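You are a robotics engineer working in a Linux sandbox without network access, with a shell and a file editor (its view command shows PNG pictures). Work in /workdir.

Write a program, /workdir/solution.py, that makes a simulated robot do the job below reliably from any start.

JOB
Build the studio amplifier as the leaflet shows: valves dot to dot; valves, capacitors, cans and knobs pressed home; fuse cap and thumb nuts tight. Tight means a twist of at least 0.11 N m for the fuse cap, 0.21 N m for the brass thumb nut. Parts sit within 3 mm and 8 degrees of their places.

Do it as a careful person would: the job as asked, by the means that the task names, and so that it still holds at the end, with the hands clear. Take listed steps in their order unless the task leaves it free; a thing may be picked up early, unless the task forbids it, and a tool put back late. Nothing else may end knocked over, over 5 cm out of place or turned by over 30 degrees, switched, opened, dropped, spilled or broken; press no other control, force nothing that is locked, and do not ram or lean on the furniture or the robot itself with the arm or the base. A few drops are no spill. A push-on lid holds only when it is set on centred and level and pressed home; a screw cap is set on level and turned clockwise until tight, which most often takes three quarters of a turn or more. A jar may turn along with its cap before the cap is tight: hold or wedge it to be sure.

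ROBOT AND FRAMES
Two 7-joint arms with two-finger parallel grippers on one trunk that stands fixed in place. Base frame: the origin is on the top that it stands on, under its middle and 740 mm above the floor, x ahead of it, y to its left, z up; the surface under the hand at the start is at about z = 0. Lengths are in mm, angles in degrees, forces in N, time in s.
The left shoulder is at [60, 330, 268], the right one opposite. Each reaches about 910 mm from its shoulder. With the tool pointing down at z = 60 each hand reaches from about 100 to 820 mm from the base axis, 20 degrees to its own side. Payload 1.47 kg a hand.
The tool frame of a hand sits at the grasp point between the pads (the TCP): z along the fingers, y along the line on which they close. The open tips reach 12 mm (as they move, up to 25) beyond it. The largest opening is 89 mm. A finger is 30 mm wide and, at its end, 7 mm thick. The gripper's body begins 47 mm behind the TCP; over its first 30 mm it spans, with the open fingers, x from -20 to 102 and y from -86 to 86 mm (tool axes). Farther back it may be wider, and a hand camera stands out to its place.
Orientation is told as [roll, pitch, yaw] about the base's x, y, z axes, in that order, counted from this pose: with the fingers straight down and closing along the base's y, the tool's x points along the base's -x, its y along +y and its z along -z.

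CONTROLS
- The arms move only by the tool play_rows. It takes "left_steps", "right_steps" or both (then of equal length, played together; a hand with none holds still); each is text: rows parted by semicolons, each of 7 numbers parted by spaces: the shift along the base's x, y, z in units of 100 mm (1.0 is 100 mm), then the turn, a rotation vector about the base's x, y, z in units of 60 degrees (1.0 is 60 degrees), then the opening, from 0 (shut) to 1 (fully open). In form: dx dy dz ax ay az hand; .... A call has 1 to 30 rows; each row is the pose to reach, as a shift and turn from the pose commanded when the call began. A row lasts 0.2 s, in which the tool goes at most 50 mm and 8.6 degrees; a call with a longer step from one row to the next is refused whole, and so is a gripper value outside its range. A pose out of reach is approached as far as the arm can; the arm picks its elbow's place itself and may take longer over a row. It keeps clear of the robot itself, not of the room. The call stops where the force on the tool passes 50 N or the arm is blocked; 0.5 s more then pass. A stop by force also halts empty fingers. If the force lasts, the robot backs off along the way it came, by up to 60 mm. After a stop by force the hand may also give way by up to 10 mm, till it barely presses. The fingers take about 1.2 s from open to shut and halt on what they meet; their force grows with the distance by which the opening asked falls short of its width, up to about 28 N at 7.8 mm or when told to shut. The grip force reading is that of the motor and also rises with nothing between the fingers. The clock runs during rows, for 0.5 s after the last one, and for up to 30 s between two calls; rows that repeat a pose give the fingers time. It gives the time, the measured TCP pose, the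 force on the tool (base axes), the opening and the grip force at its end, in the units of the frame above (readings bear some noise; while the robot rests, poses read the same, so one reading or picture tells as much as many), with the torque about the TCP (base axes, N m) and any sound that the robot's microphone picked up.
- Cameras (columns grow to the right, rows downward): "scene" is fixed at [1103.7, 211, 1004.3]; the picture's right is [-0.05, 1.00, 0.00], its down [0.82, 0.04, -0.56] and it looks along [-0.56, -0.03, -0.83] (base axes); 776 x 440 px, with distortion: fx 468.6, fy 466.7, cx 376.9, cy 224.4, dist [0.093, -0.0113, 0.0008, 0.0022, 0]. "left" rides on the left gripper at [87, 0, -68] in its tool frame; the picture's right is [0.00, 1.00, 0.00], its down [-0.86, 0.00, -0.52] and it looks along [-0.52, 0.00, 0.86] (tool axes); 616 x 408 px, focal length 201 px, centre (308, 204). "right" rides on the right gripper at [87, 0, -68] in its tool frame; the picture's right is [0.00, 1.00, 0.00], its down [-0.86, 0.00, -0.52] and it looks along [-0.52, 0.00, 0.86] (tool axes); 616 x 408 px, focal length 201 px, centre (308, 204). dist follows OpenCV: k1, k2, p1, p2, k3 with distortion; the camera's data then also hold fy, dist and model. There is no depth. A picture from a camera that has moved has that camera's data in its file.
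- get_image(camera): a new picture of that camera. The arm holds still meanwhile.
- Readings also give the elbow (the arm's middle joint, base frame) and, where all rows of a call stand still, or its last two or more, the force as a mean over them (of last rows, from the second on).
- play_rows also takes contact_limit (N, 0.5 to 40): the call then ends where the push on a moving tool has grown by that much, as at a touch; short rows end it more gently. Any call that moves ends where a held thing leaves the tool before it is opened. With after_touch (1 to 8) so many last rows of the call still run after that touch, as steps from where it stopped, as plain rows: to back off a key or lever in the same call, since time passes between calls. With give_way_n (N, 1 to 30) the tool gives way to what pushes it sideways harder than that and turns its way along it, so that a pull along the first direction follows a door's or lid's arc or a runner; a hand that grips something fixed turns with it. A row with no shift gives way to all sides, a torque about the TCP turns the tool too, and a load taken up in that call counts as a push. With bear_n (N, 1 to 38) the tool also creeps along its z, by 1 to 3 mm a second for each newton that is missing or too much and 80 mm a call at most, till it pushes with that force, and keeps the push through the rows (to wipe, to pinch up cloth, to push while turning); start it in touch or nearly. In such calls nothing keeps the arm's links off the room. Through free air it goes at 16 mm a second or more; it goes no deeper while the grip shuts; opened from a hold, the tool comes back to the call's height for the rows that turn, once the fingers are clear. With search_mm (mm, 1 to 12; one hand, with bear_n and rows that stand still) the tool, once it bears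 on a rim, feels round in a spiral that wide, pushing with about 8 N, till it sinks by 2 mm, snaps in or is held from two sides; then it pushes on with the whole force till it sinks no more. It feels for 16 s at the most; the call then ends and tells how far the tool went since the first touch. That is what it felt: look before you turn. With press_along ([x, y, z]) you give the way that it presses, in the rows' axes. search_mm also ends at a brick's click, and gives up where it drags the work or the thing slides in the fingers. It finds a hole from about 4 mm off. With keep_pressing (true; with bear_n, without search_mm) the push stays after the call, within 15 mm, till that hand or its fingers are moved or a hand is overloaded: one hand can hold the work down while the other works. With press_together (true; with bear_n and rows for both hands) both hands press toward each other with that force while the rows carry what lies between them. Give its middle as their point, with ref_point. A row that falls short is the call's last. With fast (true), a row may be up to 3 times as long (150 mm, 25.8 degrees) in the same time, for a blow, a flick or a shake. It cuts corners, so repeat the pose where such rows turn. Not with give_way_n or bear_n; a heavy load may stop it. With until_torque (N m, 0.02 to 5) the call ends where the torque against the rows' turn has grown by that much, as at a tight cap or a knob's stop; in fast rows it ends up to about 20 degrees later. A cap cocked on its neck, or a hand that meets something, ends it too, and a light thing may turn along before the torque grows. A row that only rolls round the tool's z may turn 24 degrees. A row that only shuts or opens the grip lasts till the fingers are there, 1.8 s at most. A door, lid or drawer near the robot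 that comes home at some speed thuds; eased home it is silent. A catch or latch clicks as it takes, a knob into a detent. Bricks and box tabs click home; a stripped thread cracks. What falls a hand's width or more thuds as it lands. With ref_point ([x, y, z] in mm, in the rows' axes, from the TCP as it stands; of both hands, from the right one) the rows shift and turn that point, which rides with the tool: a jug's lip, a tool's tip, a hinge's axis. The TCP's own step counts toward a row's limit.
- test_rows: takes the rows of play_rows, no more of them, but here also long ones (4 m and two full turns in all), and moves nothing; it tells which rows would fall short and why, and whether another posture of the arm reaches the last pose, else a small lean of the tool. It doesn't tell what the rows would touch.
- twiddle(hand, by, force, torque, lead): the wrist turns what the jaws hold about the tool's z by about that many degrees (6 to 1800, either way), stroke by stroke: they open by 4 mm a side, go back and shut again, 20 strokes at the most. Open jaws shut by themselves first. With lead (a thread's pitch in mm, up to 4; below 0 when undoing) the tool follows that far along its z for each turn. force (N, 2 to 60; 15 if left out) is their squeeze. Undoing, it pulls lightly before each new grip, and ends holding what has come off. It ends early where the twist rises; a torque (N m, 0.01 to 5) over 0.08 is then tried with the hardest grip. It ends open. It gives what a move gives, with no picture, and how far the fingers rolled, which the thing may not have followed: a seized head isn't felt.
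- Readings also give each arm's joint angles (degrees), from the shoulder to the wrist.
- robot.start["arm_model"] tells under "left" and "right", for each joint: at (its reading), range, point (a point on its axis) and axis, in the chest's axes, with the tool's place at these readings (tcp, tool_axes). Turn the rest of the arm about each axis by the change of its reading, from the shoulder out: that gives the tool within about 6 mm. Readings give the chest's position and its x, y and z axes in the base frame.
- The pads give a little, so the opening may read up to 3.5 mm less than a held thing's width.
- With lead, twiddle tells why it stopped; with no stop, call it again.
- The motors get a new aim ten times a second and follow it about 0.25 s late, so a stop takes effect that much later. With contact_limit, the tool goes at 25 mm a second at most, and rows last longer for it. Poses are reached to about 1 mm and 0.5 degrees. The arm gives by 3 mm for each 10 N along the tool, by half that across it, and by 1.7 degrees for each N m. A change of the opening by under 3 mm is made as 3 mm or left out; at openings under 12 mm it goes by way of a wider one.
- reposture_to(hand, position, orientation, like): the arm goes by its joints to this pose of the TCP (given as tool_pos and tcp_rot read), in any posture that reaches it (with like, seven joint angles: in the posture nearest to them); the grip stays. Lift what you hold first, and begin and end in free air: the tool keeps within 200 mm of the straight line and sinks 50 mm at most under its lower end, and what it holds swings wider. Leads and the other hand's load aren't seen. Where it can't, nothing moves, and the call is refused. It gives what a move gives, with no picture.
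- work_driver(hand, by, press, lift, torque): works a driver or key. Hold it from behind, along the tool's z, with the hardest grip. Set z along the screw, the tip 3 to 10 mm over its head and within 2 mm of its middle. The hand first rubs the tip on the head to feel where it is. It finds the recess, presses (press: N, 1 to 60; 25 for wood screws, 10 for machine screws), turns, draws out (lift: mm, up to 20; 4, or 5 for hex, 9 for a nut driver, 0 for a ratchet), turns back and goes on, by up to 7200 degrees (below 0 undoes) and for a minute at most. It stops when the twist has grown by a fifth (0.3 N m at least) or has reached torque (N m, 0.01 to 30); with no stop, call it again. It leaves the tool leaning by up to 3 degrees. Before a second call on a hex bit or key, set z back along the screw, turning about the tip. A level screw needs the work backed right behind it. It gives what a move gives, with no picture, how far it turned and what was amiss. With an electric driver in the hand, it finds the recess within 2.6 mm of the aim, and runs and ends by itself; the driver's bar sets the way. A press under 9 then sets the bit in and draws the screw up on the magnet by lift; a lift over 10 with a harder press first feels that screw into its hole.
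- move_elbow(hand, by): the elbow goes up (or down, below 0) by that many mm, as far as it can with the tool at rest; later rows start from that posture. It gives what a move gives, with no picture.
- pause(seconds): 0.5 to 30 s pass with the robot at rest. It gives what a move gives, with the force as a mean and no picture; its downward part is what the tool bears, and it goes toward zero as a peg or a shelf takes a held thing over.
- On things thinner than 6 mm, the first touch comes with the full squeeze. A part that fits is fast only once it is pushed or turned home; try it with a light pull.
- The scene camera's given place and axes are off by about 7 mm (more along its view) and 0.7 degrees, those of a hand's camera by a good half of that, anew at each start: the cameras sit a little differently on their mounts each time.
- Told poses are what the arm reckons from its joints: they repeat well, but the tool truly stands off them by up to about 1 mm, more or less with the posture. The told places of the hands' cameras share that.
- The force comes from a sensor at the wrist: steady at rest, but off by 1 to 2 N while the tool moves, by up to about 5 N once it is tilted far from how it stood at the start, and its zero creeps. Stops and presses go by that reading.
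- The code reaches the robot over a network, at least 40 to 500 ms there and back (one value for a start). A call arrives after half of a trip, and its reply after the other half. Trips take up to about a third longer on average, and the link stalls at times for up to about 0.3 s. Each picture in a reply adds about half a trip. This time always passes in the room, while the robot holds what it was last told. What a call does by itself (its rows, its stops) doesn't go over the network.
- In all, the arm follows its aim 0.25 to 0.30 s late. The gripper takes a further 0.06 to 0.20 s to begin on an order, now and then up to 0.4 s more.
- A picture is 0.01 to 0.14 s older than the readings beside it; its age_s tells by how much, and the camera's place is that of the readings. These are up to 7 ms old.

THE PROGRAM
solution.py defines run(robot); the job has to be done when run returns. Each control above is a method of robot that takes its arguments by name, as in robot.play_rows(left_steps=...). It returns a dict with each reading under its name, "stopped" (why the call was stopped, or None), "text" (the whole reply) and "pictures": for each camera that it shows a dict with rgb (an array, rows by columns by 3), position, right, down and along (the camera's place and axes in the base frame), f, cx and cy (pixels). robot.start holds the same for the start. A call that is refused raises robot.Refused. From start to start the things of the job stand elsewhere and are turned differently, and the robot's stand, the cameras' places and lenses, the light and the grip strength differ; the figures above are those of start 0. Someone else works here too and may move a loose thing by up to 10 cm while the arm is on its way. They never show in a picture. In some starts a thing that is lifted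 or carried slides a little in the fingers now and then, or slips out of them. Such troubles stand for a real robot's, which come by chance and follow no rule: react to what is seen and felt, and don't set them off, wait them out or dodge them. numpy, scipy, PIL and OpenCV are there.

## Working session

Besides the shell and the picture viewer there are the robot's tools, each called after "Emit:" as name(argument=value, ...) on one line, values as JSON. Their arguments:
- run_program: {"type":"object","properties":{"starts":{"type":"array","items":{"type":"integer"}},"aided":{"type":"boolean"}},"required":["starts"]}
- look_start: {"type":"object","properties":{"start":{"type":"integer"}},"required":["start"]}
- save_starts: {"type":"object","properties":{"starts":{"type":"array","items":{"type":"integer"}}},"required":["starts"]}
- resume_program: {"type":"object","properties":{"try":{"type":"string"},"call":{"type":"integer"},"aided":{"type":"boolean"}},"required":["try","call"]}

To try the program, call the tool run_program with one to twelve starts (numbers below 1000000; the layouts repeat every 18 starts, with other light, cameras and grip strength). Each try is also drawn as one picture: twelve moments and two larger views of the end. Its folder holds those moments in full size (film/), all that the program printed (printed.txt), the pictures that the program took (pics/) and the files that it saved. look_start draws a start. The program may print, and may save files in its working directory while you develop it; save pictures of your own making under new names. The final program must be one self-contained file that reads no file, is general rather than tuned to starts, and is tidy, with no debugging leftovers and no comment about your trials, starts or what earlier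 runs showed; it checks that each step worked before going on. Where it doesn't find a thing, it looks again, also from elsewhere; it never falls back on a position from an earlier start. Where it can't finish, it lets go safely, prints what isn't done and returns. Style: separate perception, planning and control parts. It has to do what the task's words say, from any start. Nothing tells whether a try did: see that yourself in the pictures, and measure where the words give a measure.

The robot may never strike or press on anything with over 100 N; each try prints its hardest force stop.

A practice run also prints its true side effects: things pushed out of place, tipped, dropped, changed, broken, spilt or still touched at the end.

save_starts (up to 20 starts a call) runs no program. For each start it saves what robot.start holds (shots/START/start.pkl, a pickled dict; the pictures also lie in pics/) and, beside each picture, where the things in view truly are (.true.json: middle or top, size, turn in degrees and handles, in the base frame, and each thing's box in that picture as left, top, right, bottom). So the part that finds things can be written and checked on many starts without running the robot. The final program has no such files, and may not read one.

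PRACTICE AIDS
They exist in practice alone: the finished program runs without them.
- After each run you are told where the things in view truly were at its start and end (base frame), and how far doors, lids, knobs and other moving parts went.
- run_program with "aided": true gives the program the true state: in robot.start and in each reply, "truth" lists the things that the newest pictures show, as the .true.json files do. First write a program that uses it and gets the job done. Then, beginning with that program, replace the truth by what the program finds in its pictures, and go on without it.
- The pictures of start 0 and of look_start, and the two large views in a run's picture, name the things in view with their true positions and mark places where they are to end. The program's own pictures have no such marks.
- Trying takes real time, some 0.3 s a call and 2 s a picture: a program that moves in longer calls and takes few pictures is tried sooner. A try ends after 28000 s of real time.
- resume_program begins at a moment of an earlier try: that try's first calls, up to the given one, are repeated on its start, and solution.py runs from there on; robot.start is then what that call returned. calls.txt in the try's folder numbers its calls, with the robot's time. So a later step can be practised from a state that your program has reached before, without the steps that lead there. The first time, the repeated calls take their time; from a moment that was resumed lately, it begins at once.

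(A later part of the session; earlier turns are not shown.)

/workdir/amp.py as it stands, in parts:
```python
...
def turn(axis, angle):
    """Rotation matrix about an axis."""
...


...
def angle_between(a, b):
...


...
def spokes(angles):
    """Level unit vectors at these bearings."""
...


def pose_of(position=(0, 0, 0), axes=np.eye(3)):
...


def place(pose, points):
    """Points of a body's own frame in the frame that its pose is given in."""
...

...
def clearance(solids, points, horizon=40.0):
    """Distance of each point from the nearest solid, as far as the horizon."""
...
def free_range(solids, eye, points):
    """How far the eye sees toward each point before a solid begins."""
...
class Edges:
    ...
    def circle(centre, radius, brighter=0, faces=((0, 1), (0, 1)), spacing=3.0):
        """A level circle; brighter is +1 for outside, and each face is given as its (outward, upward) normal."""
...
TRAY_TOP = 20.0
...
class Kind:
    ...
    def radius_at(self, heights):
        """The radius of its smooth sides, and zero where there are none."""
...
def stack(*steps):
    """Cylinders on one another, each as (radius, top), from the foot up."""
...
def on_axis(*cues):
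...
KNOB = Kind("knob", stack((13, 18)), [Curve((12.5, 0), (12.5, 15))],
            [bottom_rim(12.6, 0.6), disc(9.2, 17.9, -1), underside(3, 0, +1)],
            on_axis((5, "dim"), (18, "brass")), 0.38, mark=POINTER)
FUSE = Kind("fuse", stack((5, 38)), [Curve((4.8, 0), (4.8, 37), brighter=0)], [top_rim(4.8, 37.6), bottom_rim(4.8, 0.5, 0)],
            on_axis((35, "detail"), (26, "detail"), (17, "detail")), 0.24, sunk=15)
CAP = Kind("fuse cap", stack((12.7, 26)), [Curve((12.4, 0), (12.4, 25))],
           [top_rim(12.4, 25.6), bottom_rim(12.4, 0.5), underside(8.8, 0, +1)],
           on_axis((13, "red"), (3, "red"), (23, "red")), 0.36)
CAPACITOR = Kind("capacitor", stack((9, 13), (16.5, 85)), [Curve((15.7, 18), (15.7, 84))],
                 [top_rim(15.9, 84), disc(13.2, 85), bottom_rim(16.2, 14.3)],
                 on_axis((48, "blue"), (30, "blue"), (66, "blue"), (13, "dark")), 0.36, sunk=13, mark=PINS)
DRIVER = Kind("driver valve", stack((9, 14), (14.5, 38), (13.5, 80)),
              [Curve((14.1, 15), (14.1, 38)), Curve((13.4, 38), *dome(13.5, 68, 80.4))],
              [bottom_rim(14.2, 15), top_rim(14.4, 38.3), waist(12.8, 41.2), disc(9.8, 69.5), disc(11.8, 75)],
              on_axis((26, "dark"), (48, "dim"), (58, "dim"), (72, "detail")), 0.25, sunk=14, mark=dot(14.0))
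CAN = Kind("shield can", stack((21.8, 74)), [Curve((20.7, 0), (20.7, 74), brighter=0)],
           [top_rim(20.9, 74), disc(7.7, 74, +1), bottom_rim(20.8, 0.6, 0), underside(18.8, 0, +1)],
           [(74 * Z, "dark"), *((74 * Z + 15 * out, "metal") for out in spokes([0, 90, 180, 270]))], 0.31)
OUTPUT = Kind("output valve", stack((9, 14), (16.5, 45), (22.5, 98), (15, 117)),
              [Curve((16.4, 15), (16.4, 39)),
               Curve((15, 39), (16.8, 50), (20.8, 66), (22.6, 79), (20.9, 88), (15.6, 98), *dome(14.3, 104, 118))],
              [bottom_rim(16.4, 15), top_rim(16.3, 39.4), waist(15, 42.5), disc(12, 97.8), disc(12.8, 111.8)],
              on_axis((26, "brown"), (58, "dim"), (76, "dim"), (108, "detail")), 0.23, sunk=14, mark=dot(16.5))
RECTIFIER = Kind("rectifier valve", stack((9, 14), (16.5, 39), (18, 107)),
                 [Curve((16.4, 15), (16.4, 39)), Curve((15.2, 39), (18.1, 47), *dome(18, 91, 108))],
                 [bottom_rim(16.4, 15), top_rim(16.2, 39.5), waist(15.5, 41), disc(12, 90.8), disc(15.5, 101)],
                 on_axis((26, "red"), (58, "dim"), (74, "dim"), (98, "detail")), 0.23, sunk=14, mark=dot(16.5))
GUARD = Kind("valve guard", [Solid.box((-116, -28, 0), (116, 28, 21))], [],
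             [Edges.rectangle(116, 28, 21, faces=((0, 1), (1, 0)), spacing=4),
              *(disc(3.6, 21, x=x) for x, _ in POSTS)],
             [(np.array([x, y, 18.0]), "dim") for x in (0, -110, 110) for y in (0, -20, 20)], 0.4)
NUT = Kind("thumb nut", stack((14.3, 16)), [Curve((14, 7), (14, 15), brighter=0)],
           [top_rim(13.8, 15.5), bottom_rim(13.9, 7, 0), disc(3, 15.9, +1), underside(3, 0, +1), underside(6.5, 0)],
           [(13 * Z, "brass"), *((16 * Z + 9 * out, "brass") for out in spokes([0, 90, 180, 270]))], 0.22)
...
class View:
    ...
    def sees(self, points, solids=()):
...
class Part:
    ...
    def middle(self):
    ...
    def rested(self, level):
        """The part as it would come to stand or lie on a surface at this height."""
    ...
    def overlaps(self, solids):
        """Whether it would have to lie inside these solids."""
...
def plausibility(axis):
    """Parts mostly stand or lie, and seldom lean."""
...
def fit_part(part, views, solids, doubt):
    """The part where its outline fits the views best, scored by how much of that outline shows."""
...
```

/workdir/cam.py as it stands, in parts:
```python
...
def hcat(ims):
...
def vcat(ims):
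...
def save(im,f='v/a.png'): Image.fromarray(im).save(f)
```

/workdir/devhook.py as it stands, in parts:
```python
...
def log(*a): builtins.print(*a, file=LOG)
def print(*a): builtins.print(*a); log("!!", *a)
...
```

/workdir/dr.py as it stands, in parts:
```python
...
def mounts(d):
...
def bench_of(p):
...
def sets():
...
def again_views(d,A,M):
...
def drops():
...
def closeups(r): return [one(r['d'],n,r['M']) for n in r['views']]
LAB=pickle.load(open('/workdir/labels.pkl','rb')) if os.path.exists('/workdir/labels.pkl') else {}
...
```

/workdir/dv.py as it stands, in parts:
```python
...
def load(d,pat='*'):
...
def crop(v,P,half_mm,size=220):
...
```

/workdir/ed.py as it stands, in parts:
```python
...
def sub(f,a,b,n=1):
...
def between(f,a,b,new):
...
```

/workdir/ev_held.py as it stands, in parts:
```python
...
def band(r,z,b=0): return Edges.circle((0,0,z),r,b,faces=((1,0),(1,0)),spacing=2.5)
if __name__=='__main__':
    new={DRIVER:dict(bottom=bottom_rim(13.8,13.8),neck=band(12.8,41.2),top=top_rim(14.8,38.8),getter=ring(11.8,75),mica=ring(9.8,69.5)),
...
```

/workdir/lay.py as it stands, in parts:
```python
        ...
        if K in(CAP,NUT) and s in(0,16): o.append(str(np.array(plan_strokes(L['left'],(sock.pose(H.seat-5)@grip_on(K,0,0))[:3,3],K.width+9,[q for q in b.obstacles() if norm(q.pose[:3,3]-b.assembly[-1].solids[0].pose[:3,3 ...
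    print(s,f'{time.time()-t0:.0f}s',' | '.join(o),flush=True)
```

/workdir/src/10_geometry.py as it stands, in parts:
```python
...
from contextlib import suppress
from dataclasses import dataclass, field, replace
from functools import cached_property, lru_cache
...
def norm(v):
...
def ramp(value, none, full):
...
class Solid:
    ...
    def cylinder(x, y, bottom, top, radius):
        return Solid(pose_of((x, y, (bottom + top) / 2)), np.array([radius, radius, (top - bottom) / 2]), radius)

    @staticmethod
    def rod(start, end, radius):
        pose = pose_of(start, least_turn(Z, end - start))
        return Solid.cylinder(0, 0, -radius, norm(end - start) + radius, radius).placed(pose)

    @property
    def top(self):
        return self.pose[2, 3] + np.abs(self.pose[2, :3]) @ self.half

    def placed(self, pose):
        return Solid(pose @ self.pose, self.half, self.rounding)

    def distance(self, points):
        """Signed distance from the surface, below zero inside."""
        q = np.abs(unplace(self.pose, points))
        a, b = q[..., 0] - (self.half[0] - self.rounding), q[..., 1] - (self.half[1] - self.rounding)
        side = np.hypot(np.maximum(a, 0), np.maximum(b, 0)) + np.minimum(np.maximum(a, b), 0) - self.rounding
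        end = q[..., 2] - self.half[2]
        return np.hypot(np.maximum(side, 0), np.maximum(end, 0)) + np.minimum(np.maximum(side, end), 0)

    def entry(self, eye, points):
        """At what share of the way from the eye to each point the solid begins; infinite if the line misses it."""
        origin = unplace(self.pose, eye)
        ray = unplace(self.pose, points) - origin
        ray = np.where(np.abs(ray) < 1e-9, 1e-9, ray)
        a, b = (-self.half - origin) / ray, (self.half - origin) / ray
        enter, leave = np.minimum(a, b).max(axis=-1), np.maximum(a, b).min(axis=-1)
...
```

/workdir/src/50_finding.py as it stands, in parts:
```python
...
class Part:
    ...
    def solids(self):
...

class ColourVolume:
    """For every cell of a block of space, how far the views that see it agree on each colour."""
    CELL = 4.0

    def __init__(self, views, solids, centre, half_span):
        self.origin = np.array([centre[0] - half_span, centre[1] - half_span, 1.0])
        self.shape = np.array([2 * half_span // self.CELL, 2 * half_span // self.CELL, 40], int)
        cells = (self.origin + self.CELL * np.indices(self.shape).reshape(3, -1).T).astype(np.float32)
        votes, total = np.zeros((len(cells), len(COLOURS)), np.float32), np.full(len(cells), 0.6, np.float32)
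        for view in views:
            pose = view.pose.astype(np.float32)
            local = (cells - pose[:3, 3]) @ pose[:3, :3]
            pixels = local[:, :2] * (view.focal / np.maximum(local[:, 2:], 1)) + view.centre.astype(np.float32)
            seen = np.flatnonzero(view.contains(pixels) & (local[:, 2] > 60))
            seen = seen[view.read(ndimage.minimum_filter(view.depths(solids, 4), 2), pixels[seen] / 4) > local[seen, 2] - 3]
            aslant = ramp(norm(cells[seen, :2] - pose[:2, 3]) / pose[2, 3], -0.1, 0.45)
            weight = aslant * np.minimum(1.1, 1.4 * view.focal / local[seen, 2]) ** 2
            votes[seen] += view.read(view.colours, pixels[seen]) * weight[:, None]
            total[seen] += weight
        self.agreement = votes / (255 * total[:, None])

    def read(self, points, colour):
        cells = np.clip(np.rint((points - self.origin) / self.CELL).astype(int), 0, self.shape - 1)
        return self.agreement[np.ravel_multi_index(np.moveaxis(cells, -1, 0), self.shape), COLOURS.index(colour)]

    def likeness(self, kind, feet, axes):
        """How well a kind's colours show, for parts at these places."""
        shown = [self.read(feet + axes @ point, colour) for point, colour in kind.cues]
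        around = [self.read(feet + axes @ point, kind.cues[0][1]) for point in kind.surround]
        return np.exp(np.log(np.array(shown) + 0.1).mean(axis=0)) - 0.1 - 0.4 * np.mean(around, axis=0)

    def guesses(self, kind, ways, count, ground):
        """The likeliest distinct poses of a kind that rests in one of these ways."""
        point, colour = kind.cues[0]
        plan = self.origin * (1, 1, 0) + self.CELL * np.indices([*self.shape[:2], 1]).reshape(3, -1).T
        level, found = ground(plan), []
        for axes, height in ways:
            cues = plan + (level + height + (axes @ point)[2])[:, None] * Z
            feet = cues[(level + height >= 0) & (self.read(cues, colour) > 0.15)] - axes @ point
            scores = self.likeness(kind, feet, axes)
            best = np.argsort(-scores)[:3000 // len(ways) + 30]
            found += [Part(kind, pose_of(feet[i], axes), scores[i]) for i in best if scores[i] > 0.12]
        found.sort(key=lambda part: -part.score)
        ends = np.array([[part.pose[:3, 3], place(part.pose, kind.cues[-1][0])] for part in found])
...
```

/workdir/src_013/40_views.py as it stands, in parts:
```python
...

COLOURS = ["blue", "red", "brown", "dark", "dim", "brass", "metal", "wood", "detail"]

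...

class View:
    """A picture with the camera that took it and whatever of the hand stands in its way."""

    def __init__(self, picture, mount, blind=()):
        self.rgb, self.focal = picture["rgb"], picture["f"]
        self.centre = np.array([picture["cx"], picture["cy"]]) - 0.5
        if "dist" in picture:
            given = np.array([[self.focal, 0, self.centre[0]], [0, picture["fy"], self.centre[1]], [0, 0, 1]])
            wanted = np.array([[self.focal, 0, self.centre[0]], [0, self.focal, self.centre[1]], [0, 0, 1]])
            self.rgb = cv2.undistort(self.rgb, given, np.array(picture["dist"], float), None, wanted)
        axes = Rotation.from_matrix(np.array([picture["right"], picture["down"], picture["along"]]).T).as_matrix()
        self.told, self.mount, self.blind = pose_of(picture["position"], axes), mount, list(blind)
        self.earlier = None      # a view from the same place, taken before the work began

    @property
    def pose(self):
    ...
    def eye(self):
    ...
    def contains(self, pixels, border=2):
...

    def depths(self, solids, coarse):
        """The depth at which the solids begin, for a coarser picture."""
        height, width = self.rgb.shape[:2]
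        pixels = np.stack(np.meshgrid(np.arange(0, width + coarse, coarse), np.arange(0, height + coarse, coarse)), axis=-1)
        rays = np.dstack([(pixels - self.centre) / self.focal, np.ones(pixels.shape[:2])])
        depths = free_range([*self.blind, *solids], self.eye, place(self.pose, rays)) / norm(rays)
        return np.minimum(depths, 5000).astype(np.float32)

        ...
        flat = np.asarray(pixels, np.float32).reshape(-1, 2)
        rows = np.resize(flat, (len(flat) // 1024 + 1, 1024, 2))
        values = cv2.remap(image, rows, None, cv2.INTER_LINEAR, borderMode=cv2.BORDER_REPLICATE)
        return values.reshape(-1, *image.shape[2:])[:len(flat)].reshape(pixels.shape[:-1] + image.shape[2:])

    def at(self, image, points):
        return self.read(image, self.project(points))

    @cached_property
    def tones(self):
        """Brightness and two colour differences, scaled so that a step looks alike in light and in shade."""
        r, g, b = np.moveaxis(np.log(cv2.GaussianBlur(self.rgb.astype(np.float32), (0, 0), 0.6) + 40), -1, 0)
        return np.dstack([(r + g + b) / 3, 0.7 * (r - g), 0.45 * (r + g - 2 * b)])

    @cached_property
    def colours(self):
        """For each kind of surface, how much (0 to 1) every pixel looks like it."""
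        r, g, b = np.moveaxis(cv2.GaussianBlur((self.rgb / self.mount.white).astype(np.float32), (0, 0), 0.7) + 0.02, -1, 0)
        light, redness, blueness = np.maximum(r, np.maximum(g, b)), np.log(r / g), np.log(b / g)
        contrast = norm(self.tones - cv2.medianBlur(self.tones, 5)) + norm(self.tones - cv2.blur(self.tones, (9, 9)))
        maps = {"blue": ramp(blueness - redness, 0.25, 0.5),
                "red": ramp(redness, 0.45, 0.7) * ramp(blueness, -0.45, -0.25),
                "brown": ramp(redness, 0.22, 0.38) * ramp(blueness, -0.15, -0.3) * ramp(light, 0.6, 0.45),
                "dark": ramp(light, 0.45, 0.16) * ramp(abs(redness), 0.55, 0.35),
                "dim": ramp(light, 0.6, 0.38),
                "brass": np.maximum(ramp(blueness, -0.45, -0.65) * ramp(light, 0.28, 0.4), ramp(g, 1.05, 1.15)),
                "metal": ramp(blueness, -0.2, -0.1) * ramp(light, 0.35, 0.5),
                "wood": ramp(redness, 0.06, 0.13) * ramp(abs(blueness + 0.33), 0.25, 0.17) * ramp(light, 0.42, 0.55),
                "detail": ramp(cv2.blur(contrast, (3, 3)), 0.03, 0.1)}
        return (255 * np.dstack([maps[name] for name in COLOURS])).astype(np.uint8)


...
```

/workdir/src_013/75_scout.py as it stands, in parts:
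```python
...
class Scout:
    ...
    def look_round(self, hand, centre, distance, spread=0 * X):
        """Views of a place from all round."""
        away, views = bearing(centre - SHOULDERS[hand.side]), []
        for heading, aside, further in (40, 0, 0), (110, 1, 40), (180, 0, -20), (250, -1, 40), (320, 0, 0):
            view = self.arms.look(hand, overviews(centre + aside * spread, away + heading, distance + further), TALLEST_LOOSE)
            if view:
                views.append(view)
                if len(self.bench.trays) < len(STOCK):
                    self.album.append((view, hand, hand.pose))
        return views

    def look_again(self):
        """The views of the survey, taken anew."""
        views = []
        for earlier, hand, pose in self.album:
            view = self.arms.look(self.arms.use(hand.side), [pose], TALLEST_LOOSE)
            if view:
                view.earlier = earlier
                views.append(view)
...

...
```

```bash
cd /workdir && export OMP_NUM_THREADS=1 OPENBLAS_NUM_THREADS=1 && cat > e1.py <<'E'
from ed import *
sub('40_views.py','"wood", "detail"]','"wood", "detail", "any"]')
sub('40_views.py','''    @cached_property
    def colours(self):
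        """For each kind of surface, how much (0 to 1) every pixel looks like it."""''','''    @property
    def changes(self):
        """How plainly (0 to 1) every pixel differs from all that the earlier view showed about there."""
        if self.earlier is None:
            return np.ones(self.rgb.shape[:2], np.float32)
        rays = self.rays(1)[:-1, :-1] @ self.pose[:3, :3].T
        ground = self.eye + rays * (TRAY_TOP - self.eye[2]) / np.minimum(rays[..., 2:], -0.01)
        new, old = self.tones, self.earlier.at(copy(self.earlier).tones, ground)
        excess = [np.maximum(a - cv2.dilate(b, None), cv2.erode(b, None) - a) for a, b in ((new, old), (old, new))]
        return ramp(norm(np.max(excess, axis=0, initial=0)), 0.03, 0.12)

    @cached_property
    def colours(self):
        """For each kind of surface, how much (0 to 255) every pixel looks like it and has not done so before."""''')
sub('40_views.py','''0.03, 0.1)}
        return (255 * np.dstack([maps[name] for name in COLOURS])).astype(np.uint8)''','''0.03, 0.1),
                "any": np.ones_like(light)}
        return (255 * self.changes[..., None] * np.dstack([maps[name] for name in COLOURS])).astype(np.uint8)''')
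between('40_views.py','    def depths(self','        depths = free_range','''    def rays(self, coarse):
        """The lines of sight of a coarser picture, in the camera's frame."""
        height, width = self.rgb.shape[:2]
        pixels = np.stack(np.meshgrid(np.arange(0, width + coarse, coarse), np.arange(0, height + coarse, coarse)), axis=-1)
        return np.dstack([(pixels - self.centre) / self.focal, np.ones(pixels.shape[:2])])

    def depths(self, solids, coarse):
        """The depth at which the solids begin, for a coarser picture."""
        rays = self.rays(coarse)
''')
sub('10_geometry.py','from dataclasses','from copy import copy\nfrom dataclasses')
sub('75_scout.py','self.album.append((view, hand, hand.pose))','self.album.append((copy(view), hand, hand.pose))')
E
cat ed.py; python3 e1.py; sed -n '/def depths/,/astype/p' src/40_views.py
```

```text
import sys
def sub(f,a,b,n=1):
    p='/workdir/src/'+f;s=open(p).read()
    assert s.count(a)==n,(f,a[:60],s.count(a))
    open(p,'w').write(s.replace(a,b))
def between(f,a,b,new):
    p='/workdir/src/'+f;s=open(p).read()
    assert s.count(a)==1,(f,a,s.count(a));i=s.index(a);j=s.index(b,i+1) if b else len(s)
    open(p,'w').write(s[:i]+new+s[j:])
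    def depths(self, solids, coarse):
        """The depth at which the solids begin, for a coarser picture."""
        rays = self.rays(coarse)
        depths = free_range([*self.blind, *solids], self.eye, place(self.pose, rays)) / norm(rays)
        return np.minimum(depths, 5000).astype(np.float32)
```

```bash
cd /workdir && export OMP_NUM_THREADS=1 OPENBLAS_NUM_THREADS=1 && cat > e1.py <<'E'
from ed import *
between('40_views.py','''    @cached_property
    def tones(self):''','''    @property
    def changes''','''    @cached_property
    def tones(self):
        return tones_of(self.rgb)

''')
sub('40_views.py','copy(self.earlier).tones','tones_of(self.earlier.rgb)')
sub('40_views.py','class View:','''def tones_of(rgb):
    """Brightness and two colour differences, scaled so that a step looks alike in light and in shade."""
    r, g, b = np.moveaxis(np.log(cv2.GaussianBlur(rgb.astype(np.float32), (0, 0), 0.6) + 40), -1, 0)
    return np.dstack([(r + g + b) / 3, 0.7 * (r - g), 0.45 * (r + g - 2 * b)])


class View:''')
between('50_finding.py','class ColourVolume:','    def likeness','''class ColourVolume:
    """For every cell of a block of space, how far the views that see it agree on each colour."""
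    CELL = 4.0

    def __init__(self, views, solids, centre, half_span):
        self.origin = np.r_[centre[:2] - half_span, -7.0]
        self.shape = np.r_[2 * np.broadcast_to(half_span, 2) // self.CELL, 42].astype(int)
        depths = [ndimage.minimum_filter(view.depths(solids, 4), 2) for view in views]
        self.agreement = np.zeros((self.shape.prod(), len(COLOURS)), np.uint8)
        for first in range(0, len(self.agreement), 50000):
            slab = np.arange(first, min(first + 50000, len(self.agreement)))
            self.agreement[slab] = self.poll(self.cells(slab).astype(np.float32), views, depths)

    def cells(self, indices):
        return self.origin + self.CELL * np.stack(np.unravel_index(indices, self.shape), axis=-1)

    @staticmethod
    def poll(cells, views, depths):
        votes, total = np.zeros((len(cells), len(COLOURS)), np.float32), np.full(len(cells), 0.6, np.float32)
        for view, depth in zip(views, depths):
            pose = view.pose.astype(np.float32)
            local = (cells - pose[:3, 3]) @ pose[:3, :3]
            pixels = local[:, :2] * (view.focal / np.maximum(local[:, 2:], 1)) + view.centre.astype(np.float32)
            seen = np.flatnonzero(view.contains(pixels) & (local[:, 2] > 60))
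            seen = seen[view.read(depth, pixels[seen] / 4) > local[seen, 2] - 3]
            aslant = ramp(norm(cells[seen, :2] - pose[:2, 3]) / pose[2, 3], -0.1, 0.45)
            weight = aslant * np.minimum(1.1, 1.4 * view.focal / local[seen, 2]) ** 2
            votes[seen] += view.read(view.colours, pixels[seen]) * weight[:, None]
            total[seen] += weight
        return np.rint(votes / total[:, None])

    def read(self, points, colour):
        cells = np.clip(np.rint((points - self.origin) / self.CELL).astype(int), 0, self.shape - 1)
        return self.agreement[np.ravel_multi_index(np.moveaxis(cells, -1, 0), self.shape), COLOURS.index(colour)] / 255

''')
E
python3 e1.py && ./mk.sh && cat > lf.py <<'E'
"harness for the lost-part finder"
from dr import *
def cases():
    R=list(drops());prev={}
    for d,A,n in sets():
        rs=[r for r in R if r['d']==d][:A['drops']]
        first=prev.get(d,0);prev[d]=A['drops']
        yield d,A,n,rs,rs[first:]
def setup(d,A,rs):
    V=again_views(d,A,mounts(d));b=bench_of(V[0].p);parts={}
    for r in rs:
        if r['id'] in LAB: parts[r['id']]=Part(r['K'],LAB[r['id']])
    return V,b,parts
E
cat > t.py <<'E'
from lf import *
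import resource
for d,A,n,rs,new in cases():
    if d[-2:]+n not in sys.argv[1:]: continue
    V,b,parts=setup(d,A,rs);t=time.time()
    vol=ColourVolume(V,b.solids(),np.array([400,80,0.]),np.array([560,640]));print(time.time()-t,vol.shape,resource.getrusage(0).ru_maxrss/1e3)
    a=vol.agreement[:,-1].reshape(vol.shape)
    ims=[]
    for im in (a.max(axis=2),a[:,:,8:].max(axis=2)):
        im=cv2.resize(np.dstack([im]*3),None,fx=2,fy=2)
        for k,q in parts.items():
            c=((q.middle-vol.origin)[1::-1]/2).astype(int);cv2.circle(im,tuple(map(int,c)),int(q.kind.height/4+8),(255,0,0),1)
        ims.append(im)
    save(hcat(ims))
E
python3 t.py 8207; cat cam.py | grep -n "def save" -A4
```

```text
9.059803485870361 [280 320  42] 319.62
41:def save(im,f='v/a.png'): Image.fromarray(im).save(f)
```

View /workdir/v/a.png

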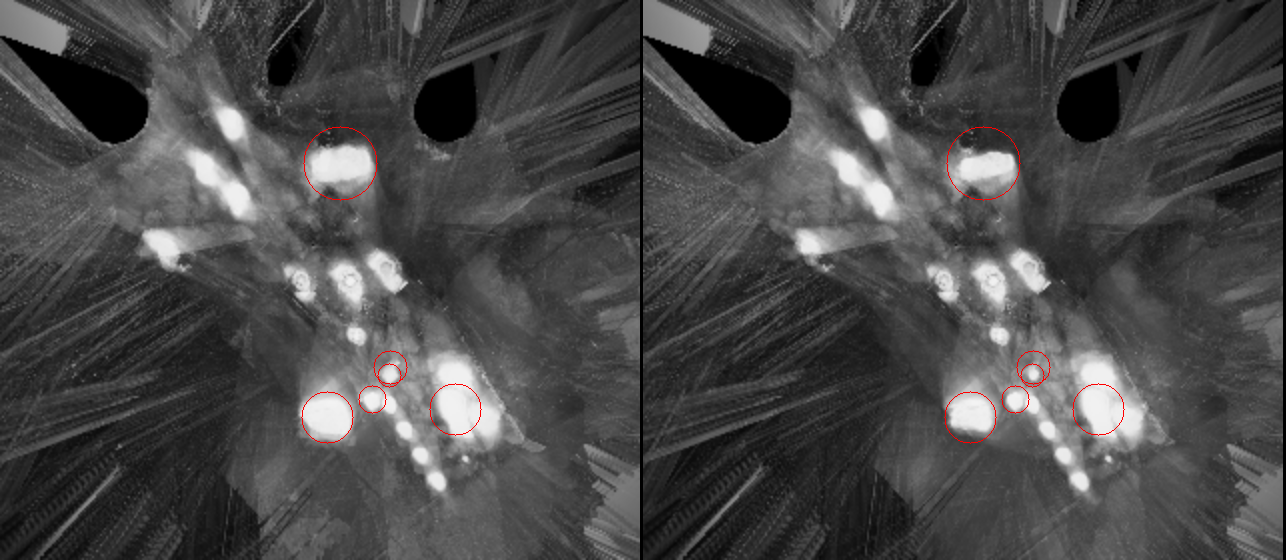

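```bash
cd /workdir && export OMP_NUM_THREADS=1 OPENBLAS_NUM_THREADS=1 && cat > nf.py <<'E'
from lf import *
import amp
BODY={KNOB:on_axis((7,'dim'),(16,'any')),FUSE:on_axis((19,'detail'),(4,'detail'),(34,'detail')),CAP:CAP.cues,CAPACITOR:CAPACITOR.cues,DRIVER:DRIVER.cues,OUTPUT:OUTPUT.cues,RECTIFIER:RECTIFIER.cues,
      CAN:on_axis((37,'metal'),(10,'metal'),(64,'metal')),NUT:on_axis((11,'brass'),(4,'brass')),GUARD:GUARD.cues}
def shell(K):
    if K is GUARD: return np.array([(x,y,15) for x in(-90,0,90) for y in(-36,36)]+[(-124,0,15),(124,0,15)],float),np.array([(x,y,15) for x in(-108,0,108) for y in(-20,20)],float)
    hs=np.array([K.sunk+5,K.height-6]) if K.height>30 else np.array([K.height*.6])
    r=np.maximum(K.radius_at(hs),4)[:,None,None];o=spokes([0,90,180,270]);h=hs[:,None,None]*Z
    return np.vstack([((r+8)*o+h).reshape(-1,3),[-8*Z,(K.height+8)*Z]]),((r-5).clip(0)*o+h).reshape(-1,3)
SH={K:shell(K) for K in BODY}
def like(vol,K,feet,axes):
    shown=[vol.read(feet+axes@p,c) for p,c in BODY[K]];out,inn=SH[K]
    o=np.mean([vol.read(feet+axes@p,'any') for p in out],axis=0);i=np.mean([vol.read(feet+axes@p,'any') for p in inn],axis=0)
    return (np.exp(np.log(np.array(shown)+0.1).mean(axis=0))-0.1)*(i-0.6*o)
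def directions(K):
    if K is GUARD: return [turn(Z,y) for y in range(0,180,4)]
    return [np.eye(3),turn(Y,180)]+[turn(Z,y)@turn(Y,t) for t in(28,50,72,90,108) for y in range(0,360,12 if t>60 else 20)]
def tumbled(vol,K,count,solids,ground):
    p,c=BODY[K][0];col=vol.agreement[:,COLOURS.index(c)].astype(np.uint16)*vol.agreement[:,-1]
    idx=np.flatnonzero(col>255*255*.08);idx=idx[np.argsort(-col[idx].astype(int))[:8000]];cells=vol.cells(idx);found=[]
    skin=np.concatenate([s.skin(12) for s in K.solids])
    for axes in directions(K):
        feet=cells-axes@p;sc=like(vol,K,feet,axes);best=np.argsort(-sc)[:200 if abs(axes[2,2])>.99 else 40]
        if not len(best): continue
        gap=clearance(solids,feet[best,None]+skin@axes.T,10).min(axis=1)
        ok=(gap<6)&(gap>-7-K.sunk*(axes[2,2]>.7))
        found+=[Part(K,pose_of(feet[i],axes),sc[i]*plausibility(axes[:,2])) for i in best[ok] if sc[i]>.03]
    found.sort(key=lambda q:-q.score)
    ends=np.array([[q.pose[:3,3],place(q.pose,K.height*Z)] for q in found]);chosen=[];free=np.ones(len(found),bool)
    while free.any() and len(chosen)<count:
        b=int(np.argmax(free));chosen.append(found[b]);free&=norm(ends-ends[b]).max(axis=1)>min(16,1.2*K.radius)
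    return chosen
def settle(q,b):
    r=q.rested(b.ground(q.middle[None])[0])
    return r if norm(r.middle-q.middle)<6 and angle_between(r.axis,q.axis)<9 else q
def find(vol,K,V,b,count=40):
    S=b.solids();G=tumbled(vol,K,count,S,b.ground);out=[]
    for g in G:
        g=settle(g,b)
        near=sorted(V,key=lambda v:norm(v.eye-g.middle)+1e4*~v.sees(g.middle,S))
        q=fit_part(g,near[:6],S,3);q.edge=q.score;q.like=max(like(vol,K,q.pose[:3,3],q.pose[:3,:3]),0)
        q.score*=np.sqrt(q.like)*plausibility(q.axis)*(not q.overlaps(S));out.append(q)
    return G,sorted(out,key=lambda q:-q.score)
def errs(q,t):
    a=angle_between(q.axis,t.axis) if q.kind is not GUARD else min(angle_between(q.pose[:3,0],t.pose[:3,0]),angle_between(-q.pose[:3,0],t.pose[:3,0]))
    return norm(q.middle-t.middle),(min(a,180-a) if q.kind is FUSE else a)
if __name__=='__main__':
  for d,A,n,rs,new in list(cases())[int(sys.argv[1])::int(sys.argv[2])]:
    V,b,parts=setup(d,A,rs);base=list(b.loose)
    for r in new:
        if sys.argv[3:] and r['id'] not in sys.argv[3:] and r['kind'].split()[-1] not in sys.argv[3:]: continue
        K=r['K'];b.loose=base+[q for k,q in parts.items() if k!=r['id']];t0=time.time();t=parts.get(r['id'])
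        vol=ColourVolume(V,b.solids(),np.array([400,80,0.]),np.array([560,640]));G,F=find(vol,K,V,b)
        s=f"{r['id']:5} {K.name[:6]:6} "
        if t is not None:
            rank=lambda L:next((i for i,q in enumerate(L) if errs(q,t)[0]<15),-1)
            s+=f"tilt{angle_between(t.axis,Z):.0f} grank{rank(G)} frank{rank(F)} like{like(vol,K,t.pose[:3,3],t.pose[:3,:3]):.2f} "
            if F: s+="e%.0f/%.0f "%errs(F[0],t)
            o=[q for q in F if errs(q,t)[0]>30];s+=f"other{o[0].score if o else 0:.2f} "
        if F: s+=f"best{F[0].score:.2f}={F[0].edge:.2f}x{F[0].like:.2f} "+('' if t is not None else f"{F[0].middle.round()} tilt{angle_between(F[0].axis,Z):.0f}")
        print(s,f'{time.time()-t0:.0f}s',flush=True)
E
(python3 nf.py 0 2 > o0.txt 2>&1 &); timeout 570 python3 nf.py 1 2 > o1.txt 2>&1; cat o0.txt o1.txt
```

```text
78.0  fuse c tilt180 grank0 frank0 like0.48 e1/180 other0.00 best0.44=0.60x0.52  13s
78.1  thumb  best0.30=0.58x0.42 [622. 253.  28.] tilt180 10s
78.2  capaci tilt90 grank0 frank0 like0.38 e1/3 other0.00 best0.36=0.60x0.43  14s
78.3  rectif tilt0 grank5 frank0 like0.19 e2/0 other0.06 best0.14=0.32x0.19  14s
79.0  fuse   tilt90 grank1 frank0 like0.47 e1/14 other0.15 best0.30=0.43x0.58  14s
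79.1  shield tilt69 grank0 frank0 like0.42 e1/0 other0.00 best0.25=0.46x0.46  13s
79.2  fuse c tilt0 grank0 frank0 like0.18 e1/0 other0.00 best0.27=0.63x0.18  11s
79.3  knob   tilt0 grank0 frank0 like0.22 e1/12 other0.09 best0.22=0.53x0.26  12s
79.7  shield tilt91 grank1 frank0 like0.52 e2/3 other0.02 best0.34=0.52x0.52  14s
79.8  thumb  best0.13=0.27x0.39 [520.  88.  24.] tilt180 11s
79.9  capaci best0.04=0.15x0.09 [382. 175.  91.] tilt27 12s
79.10 driver best0.07=0.17x0.18 [538. 323.  18.] tilt89 13s
80.4  fuse c  10s
80.5  shield best0.08=0.15x0.37 [128.  30.  22.] tilt91 13s
80.6  fuse   tilt0 grank-1 frank-1 like0.41 e350/0 other0.23 best0.23=0.32x0.51  12s
82.4  thumb  best0.14=0.27x0.44 [508. 148.  76.] tilt180 12s
82.5  output tilt85 grank0 frank0 like0.36 e2/1 other0.06 best0.23=0.43x0.35  13s
82.6  fuse   tilt90 grank-1 frank-1 like0.05 e253/90 other0.18 best0.18=0.26x0.49  11s
82.7  knob   tilt31 grank0 frank0 like0.57 e8/31 other0.10 best0.23=0.30x0.56  11s
84.4  valve  tilt180 grank-1 frank-1 like0.25 e80/1 other0.10 best0.10=0.30x0.10  13s
84.5  thumb  best0.47=0.68x0.48 [586. 103.   8.] tilt0 10s
84.6  thumb  best0.47=0.68x0.48 [586. 103.   8.] tilt0 10s
84.7  shield tilt0 grank-1 frank-1 like0.03 e607/103 other0.03 best0.03=0.06x0.31  13s
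85.4  shield best0.05=0.09x0.41 [ 260. -288.   22.] tilt90 15s
85.5  fuse c tilt0 grank1 frank0 like0.30 e1/0 other0.10 best0.39=0.70x0.31  12s
85.6  knob   tilt0 grank4 frank0 like0.35 e1/0 other0.37 best0.37=0.61x0.38  12s
86.3  valve  tilt0 grank-1 frank-1 like0.00 e173/77 other0.02 best0.02=0.13x0.03  15s
86.4  knob   tilt0 grank13 frank0 like0.20 e1/17 other0.12 best0.17=0.45x0.22  14s
86.5  shield tilt75 grank9 frank0 like0.38 e6/9 other0.11 best0.25=0.41x0.47  16s
86.6  driver tilt92 grank0 frank0 like0.37 e1/1 other0.07 best0.26=0.49x0.35  16s
88.4  output tilt86 grank0 frank0 like0.24 e1/0 other0.07 best0.19=0.43x0.24  17s
88.5  fuse   tilt0 grank1 frank0 like0.55 e2/0 other0.23 best0.37=0.49x0.56  13s
88.6  driver tilt91 grank2 frank0 like0.34 e2/2 other0.13 best0.24=0.46x0.33  14s
78.4  thumb  best0.30=0.57x0.43 [622. 253.  28.] tilt180 12s
78.5  output tilt95 grank0 frank0 like0.30 e1/1 other0.06 best0.19=0.40x0.29  14s
78.6  knob   tilt88 grank0 frank0 like0.56 e1/2 other0.14 best0.37=0.55x0.57  13s
78.7  valve  tilt0 grank-1 frank-1 like0.00 e832/76 other0.06 best0.06=0.32x0.04  14s
79.4  output tilt88 grank0 frank0 like0.29 e1/0 other0.05 best0.24=0.50x0.30  16s
79.5  rectif tilt89 grank0 frank0 like0.44 e2/1 other0.00 best0.30=0.50x0.44  13s
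79.6  knob   tilt0 grank5 frank0 like0.37 e4/89 other0.11 best0.14=0.35x0.20  11s
80.0  driver tilt91 grank0 frank0 like0.37 e2/11 other0.10 best0.23=0.46x0.31  14s
80.1  output tilt102 grank0 frank0 like0.22 e1/0 other0.05 best0.13=0.37x0.21  13s
80.2  knob   tilt0 grank1 frank0 like0.24 e0/0 other0.12 best0.31=0.63x0.24  11s
80.3  knob   tilt88 grank0 frank0 like0.49 e0/4 other0.10 best0.27=0.42x0.50  11s
82.0  shield tilt90 grank0 frank0 like0.52 e3/1 other0.05 best0.24=0.38x0.49  15s
82.1  knob   best0.12=0.18x0.49 [396. 217.  69.] tilt90 12s
82.2  fuse c tilt91 grank0 frank0 like0.58 e2/2 other0.00 best0.43=0.60x0.62  11s
82.3  shield tilt89 grank1 frank0 like0.42 e1/2 other0.06 best0.32=0.54x0.45  12s
84.0  knob   tilt87 grank1 frank0 like0.52 e2/160 other0.09 best0.21=0.34x0.48  12s
84.1  capaci tilt90 grank1 frank0 like0.33 e12/179 other0.07 best0.25=0.46x0.38  11s
84.2  driver best0.09=0.17x0.44 [301. -41.  41.] tilt114 12s
84.3  knob   tilt0 grank18 frank0 like0.41 e0/0 other0.09 best0.41=0.59x0.48  10s
85.0  rectif tilt90 grank0 frank0 like0.30 e1/2 other0.06 best0.15=0.30x0.33  13s
85.1  driver tilt91 grank0 frank0 like0.35 e1/1 other0.10 best0.22=0.45x0.30  14s
85.2  thumb  best0.31=0.57x0.46 [713. 403.  28.] tilt180 10s
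85.3  output best0.21=0.43x0.28 [  18. -157.   30.] tilt87 14s
86.0  thumb  best0.31=0.62x0.39 [744. 334.  28.] tilt180 12s
86.1  fuse   tilt89 grank-1 frank-1 like0.47 e150/83 other0.21 best0.21=0.31x0.56  13s
86.2  capaci tilt0 grank-1 frank-1 like0.00 e427/0 other0.04 best0.04=0.12x0.09  14s
88.0  thumb  best0.23=0.39x0.34 [613. 340.  28.] tilt0 13s
88.1  knob   tilt0 grank6 frank0 like0.32 e0/0 other0.12 best0.42=0.69x0.37  13s
88.2  fuse c tilt90 grank0 frank0 like0.50 e2/2 other0.00 best0.36=0.57x0.49  13s
88.3  thumb  best0.23=0.39x0.34 [613. 340.  28.] tilt0 11s
89.0  thumb  best0.28=0.55x0.42 [693. 332.  28.] tilt180 13s
89.1  knob   tilt87 grank0 frank0 like0.51 e1/2 other0.09 best0.34=0.54x0.50  13s
89.2  rectif tilt0 grank0 frank0 like0.29 e1/0 other0.00 best0.22=0.39x0.31  15s
89.3  fuse c tilt88 grank0 frank0 like0.53 e1/179 other0.02 best0.39=0.59x0.53  12s
```

```bash
cd /workdir && grep -h "^FOUND" runs/01[0-3]_*/log.txt | wc -l; grep "^FOUND" runs/01[0-3]_*/log.txt | grep "\] *\[" | head; grep "^FIXTURES" runs/01[0-3]_*/log.txt | grep -v "missing \[\]" | sed 's/FIXTURES.*missing//' | head; grep -h "^FOUND" runs/01[0-3]_*/log.txt | awk '{k=$2; for(i=3;i<=NF;i++) if($i ~ /^0\.[0-9]+$/){print k,$i;break}}' | sort -k1,1 -k2,2n | awk '{if(!($1 in m)){m[$1]=$2;print}}'; grep -c "^!! Setback" runs/012_*/log.txt; grep -h "^!!" runs/012_*/log.txt | sort | uniq -c | sort -rn
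```

```text
561
runs/010_start55/log.txt:FOUND capacitor 0.45 [ 409.  -207.9   17.3] [ 0.7 -0.7 -0.1]
runs/010_start57/log.txt:FOUND capacitor 0.44 [ 322.1 -278.7   15.8] [ 0.7 -0.7 -0.1]
runs/010_start57/log.txt:FOUND driver valve 0.30 [398.3 -79.6  14.3] [ 0.6  0.8 -0. ]
runs/010_start58/log.txt:FOUND capacitor 0.40 [ 370.2 -178.9   17.6] [ 0.7  0.7 -0. ]
runs/010_start58/log.txt:FOUND rectifier valve 0.34 [90.  68.2 18.4] [-0.7  0.7  0. ]
runs/010_start58/log.txt:FOUND driver valve 0.30 [443.2 -93.8  15. ] [ 0.6  0.8 -0. ]
runs/010_start59/log.txt:FOUND capacitor 0.49 [ 310.2 -249.8   17.4] [-0.7 -0.7 -0. ]
runs/010_start60/log.txt:FOUND driver valve 0.38 [ 291.7 -300.5   14.8] [ 0.7 -0.7 -0. ]
runs/010_start61/log.txt:FOUND capacitor 0.49 [ 304.  -299.8   16.3] [ 0.7 -0.8 -0.1]
runs/010_start63/log.txt:FOUND capacitor 0.40 [ 300.3 -266.7   16.7] [ 0.9  0.4 -0. ]
capacitor 0.20
driver 0.23
fuse 0.27
knob 0.41
output 0.25
rectifier 0.23
shield 0.45
thumb 0.39
valve 0.45
runs/012_start66/log.txt:0
runs/012_start67/log.txt:7
runs/012_start68/log.txt:6
runs/012_start69/log.txt:0
runs/012_start70/log.txt:2
runs/012_start71/log.txt:2
runs/012_start72/log.txt:0
runs/012_start73/log.txt:1
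runs/012_start74/log.txt:6
runs/012_start75/log.txt:6
runs/012_start76/log.txt:0
runs/012_start77/log.txt:2
      8 !! The amplifier is built.
      5 !! Setback: the thumb nut finds no way in.
      5 !! Setback: no shield can can be got at.
      4 !! Setback: the capacitor slipped out of the fingers.
      4 !! Setback: no output valve can be got at.
      3 !! Setback: no capacitor can be got at.
      1 !! time cap
      1 !! Setback: there is no room to put the driver valve in as it is held.
      1 !! Setback: there is no clear way for the hand.
      1 !! Setback: the thumb nut slipped out of the fingers.
      1 !! Setback: the shield can slipped out of the fingers.
      1 !! Setback: the output valve was not where it had been seen.
      1 !! Setback: the output valve finds no way in.
      1 !! Setback: the fingers missed the thumb nut.
      1 !! Setback: the fingers missed the knob.
      1 !! Setback: the fingers missed the capacitor.
      1 !! Setback: the driver valve was not where it had been seen.
      1 !! Setback: the arm falls short.
      1 !! Not done: thumb nut.
      1 !! Not done: shield can, rectifier valve, output valve, output valve, valve guard, thumb nut, thumb nut.
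      1 !! Not done: capacitor, driver valve, driver valve, shield can, shield can, rectifier valve, output valve, output valve, valve guard, thumb nut, thumb nut.
```

```bash
cd /workdir && df -h /tmp /workdir | tail -2; grep -h "^FOUND" runs/0{09,10,11,12,13}_*/log.txt | grep "\] *\[" | awk '{print $2, $NF}' | sort | uniq -c; du -sh runs
```

```text
/dev/vda        252G   11G   71G  14% /
/dev/vda        252G   11G   71G  14% /
      5 capacitor -0.1]
      2 capacitor 0.8]
     15 capacitor ]
      1 driver -0.1]
     13 driver ]
      3 rectifier 0.9]
      6 rectifier ]
9.1G	runs
```

```bash
cd /workdir && export OMP_NUM_THREADS=1 OPENBLAS_NUM_THREADS=1 && cat > e1.py <<'E'
from ed import *
sub('40_views.py','''        self.earlier = None      # a view from the same place, taken before the work began
''','''        self.changes = np.ones(self.rgb.shape[:2], np.float16)
''')
between('40_views.py','''    @property
    def changes(self):''','''    @cached_property
    def colours''','''    def compare(self, earlier, masked):
        """Notes how plainly (0 to 1) each pixel differs from all that an earlier view from the same place showed about
        there; where that view showed one of the masked solids, anything counts as a change."""
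        rays = self.rays(1)[:-1, :-1] @ self.pose[:3, :3].T
        ground = self.eye + rays * (TRAY_TOP - self.eye[2]) / np.minimum(rays[..., 2:], -0.01)
        new, old = self.tones, earlier.at(tones_of(earlier.rgb), ground)
        excess = [np.maximum(a - cv2.dilate(b, None), cv2.erode(b, None) - a) for a, b in ((new, old), (old, new))]
        mask = np.isfinite(free_range(masked, self.eye, ground[1::2, 1::2])).repeat(2, axis=0).repeat(2, axis=1)
        self.changes[:] = np.maximum(ramp(norm(np.max(excess, axis=0, initial=0)), 0.04, 0.13), mask)

''')
sub('40_views.py','''looks like it and has not done so before."""''','''looks like it, as far as it counts as changed."""''')
sub('40_views.py','(255 * self.changes[..., None] * np.dstack([maps[name] for name in COLOURS]))','(255 * np.dstack([maps[name] * self.changes for name in COLOURS]))')
sub('75_scout.py','view.earlier = earlier','view.compare(earlier, self.first_places)')
E
python3 e1.py && ./mk.sh && cat > lf.py <<'E'
"harness for the lost-part finder"
from dr import *
def cases():
    R=list(drops());prev={}
    for d,A,n in sets():
        rs=[r for r in R if r['d']==d][:A['drops']]
        first=prev.get(d,0);prev[d]=A['drops']
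        yield d,A,n,rs,rs[first:]
def setup(d,A,rs):
    V=again_views(d,A,mounts(d));b=bench_of(V[0].p);parts={}
    f=[f for f in sorted(glob.glob(d+'/p[0-9]*.pkl')) if 'survey' not in f][0];first=bench_of(pickle.load(open(f,'rb')))
    for v in V: v.compare(v.earlier,[s for q in first.loose for s in q.solids])
    for r in rs:
        if r['id'] in LAB: parts[r['id']]=Part(r['K'],LAB[r['id']])
    return V,b,parts
def volume(id,V,b):
    f=f'/tmp/vol_{id}.pkl'
    if os.path.exists(f): return pickle.load(open(f,'rb'))
    vol=ColourVolume(V,b.solids(),np.array([400,80,0.]),np.array([560,640]));pickle.dump(vol,open(f,'wb'));return vol
E
python3 - <<'E'
s=open('nf.py').read()
s=s.replace("vol=ColourVolume(V,b.solids(),np.array([400,80,0.]),np.array([560,640]))","vol=volume(r['id'],V,b)")
open('nf.py','w').write(s)
E
(python3 nf.py 0 2 > o0.txt 2>&1 &); timeout 578 python3 nf.py 1 2 > o1.txt 2>&1; cat o0.txt o1.txt | sort -k2,2 -s | grep -v "frank0 like0... e./[0-9] other0.0"
```

```text
79.9  capaci best0.03=0.15x0.08 [382. 175.  91.] tilt27 13s
84.1  capaci tilt90 grank1 frank0 like0.34 e12/179 other0.07 best0.26=0.46x0.38  11s
88.6  driver tilt91 grank2 frank0 like0.35 e2/2 other0.13 best0.24=0.45x0.34  13s
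80.0  driver tilt91 grank0 frank0 like0.37 e2/11 other0.08 best0.23=0.46x0.32  14s
84.2  driver best0.09=0.17x0.45 [301. -41.  41.] tilt114 13s
78.0  fuse c tilt180 grank0 frank0 like0.49 e1/180 other0.00 best0.44=0.60x0.54  12s
79.0  fuse   tilt90 grank1 frank0 like0.47 e1/14 other0.14 best0.30=0.43x0.58  13s
80.4  fuse c  9s
80.6  fuse   tilt0 grank-1 frank-1 like0.39 e350/0 other0.23 best0.23=0.32x0.51  12s
82.6  fuse   tilt90 grank-1 frank-1 like0.04 e148/56 other0.15 best0.15=0.24x0.48  11s
85.5  fuse c tilt0 grank1 frank0 like0.37 e1/0 other0.11 best0.43=0.70x0.38  11s
88.5  fuse   tilt0 grank1 frank0 like0.56 e2/0 other0.21 best0.37=0.49x0.58  12s
86.1  fuse   tilt89 grank-1 frank-1 like0.49 e150/89 other0.20 best0.20=0.30x0.54  13s
89.3  fuse c tilt88 grank0 frank0 like0.55 e1/179 other0.02 best0.39=0.59x0.55  13s
79.3  knob   tilt0 grank0 frank0 like0.23 e6/0 other0.11 best0.16=0.40x0.17  12s
82.7  knob   tilt31 grank0 frank0 like0.57 e8/31 other0.11 best0.23=0.30x0.58  12s
85.6  knob   tilt0 grank3 frank0 like0.44 e1/0 other0.39 best0.40=0.60x0.44  12s
86.4  knob   tilt0 grank10 frank0 like0.40 e0/0 other0.12 best0.42=0.64x0.44  13s
78.6  knob   tilt88 grank0 frank0 like0.57 e1/2 other0.14 best0.38=0.55x0.58  13s
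79.6  knob   tilt0 grank8 frank0 like0.38 e9/0 other0.11 best0.14=0.24x0.33  11s
80.2  knob   tilt0 grank3 frank0 like0.24 e0/0 other0.11 best0.31=0.62x0.24  12s
82.1  knob   best0.10=0.14x0.53 [576. 434.  55.] tilt0 12s
84.0  knob   tilt87 grank1 frank0 like0.51 e2/160 other0.08 best0.21=0.34x0.49  12s
88.1  knob   tilt0 grank5 frank0 like0.33 e0/0 other0.12 best0.43=0.69x0.38  12s
89.1  knob   tilt87 grank0 frank0 like0.52 e1/2 other0.11 best0.35=0.55x0.51  13s
85.3  output best0.21=0.43x0.29 [  18. -157.   30.] tilt87 14s
79.1  shield tilt69 grank0 frank0 like0.41 e1/180 other0.00 best0.24=0.44x0.45  13s
80.5  shield best0.08=0.15x0.37 [128.  30.  22.] tilt91 13s
85.4  shield best0.05=0.09x0.44 [ 257. -291.   22.] tilt90 13s
86.5  shield tilt75 grank25 frank0 like0.37 e6/9 other0.11 best0.25=0.41x0.44  15s
78.1  thumb  best0.30=0.58x0.43 [622. 253.  28.] tilt180 11s
79.8  thumb  best0.16=0.28x0.49 [644. 294.  40.] tilt180 12s
82.4  thumb  best0.38=0.51x0.56 [624. 284.  28.] tilt0 12s
84.5  thumb  best0.48=0.68x0.50 [586. 103.   8.] tilt0 10s
84.6  thumb  best0.48=0.68x0.50 [586. 103.   8.] tilt0 9s
78.4  thumb  best0.30=0.57x0.44 [622. 253.  28.] tilt180 12s
85.2  thumb  best0.31=0.57x0.47 [713. 403.  28.] tilt180 11s
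86.0  thumb  best0.30=0.61x0.38 [744. 334.  28.] tilt180 12s
88.0  thumb  best0.23=0.39x0.34 [613. 340.  28.] tilt0 11s
88.3  thumb  best0.23=0.39x0.34 [613. 340.  28.] tilt0 10s
89.0  thumb  best0.29=0.55x0.43 [693. 332.  28.] tilt180 13s
84.4  valve  tilt180 grank-1 frank25 like0.30 e16/4 other0.08 best0.11=0.21x0.26  14s
86.3  valve  tilt0 grank0 frank0 like0.41 e1/0 other0.20 best0.49=0.77x0.40  14s
79.10 driver best0.10=0.18x0.38 [629. 480.  57.] tilt92 12s
```

```bash
cd /workdir && export OMP_NUM_THREADS=1 OPENBLAS_NUM_THREADS=1 && cat > t.py <<'E'
from nf import *
rows=[]
for d,A,n,rs,new in cases():
    ids=[r for r in new if r['id'] in sys.argv[1:]]
    if not ids: continue
    V,b,parts=setup(d,A,rs);base=list(b.loose)
    for r in ids:
        t=parts[r['id']];b.loose=base+[q for k,q in parts.items() if k!=r['id']];S=b.solids()
        near=sorted(V,key=lambda v:norm(v.eye-t.middle)+1e4*~v.sees(t.middle,S))[:5]
        ims=[crop(v,t.middle,45,150)[0] for v in near]+[crop(v,t.middle,45,150)[0] for v in closeups(r)]
        print(r['id'],[int(norm(v.eye-t.middle)) for v in near],[round(fit_part(t,near,S,3).score,2)],[round(fit_part(t,closeups(r),S,3).score,2)])
        rows.append(hcat(ims))
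save(vcat(rows))
E
python3 t.py 79.0 80.6 82.6 88.5 86.1 79.6 79.3
```

```text
79.0 [318, 356, 374, 375, 376] [0.44] [0.42]
79.3 [297, 348, 361, 370, 371] [0.66] [0.64]
79.6 [283, 334, 341, 357, 377] [0.68] [0.52]
80.6 [316, 329, 343, 354, 364] [0.48] [0.38]
82.6 [311, 320, 360, 383, 339] [0.28] [0.36]
86.1 [309, 324, 339, 412, 356] [0.49] [0.5]
88.5 [292, 317, 333, 351, 481] [0.51] [0.58]
```

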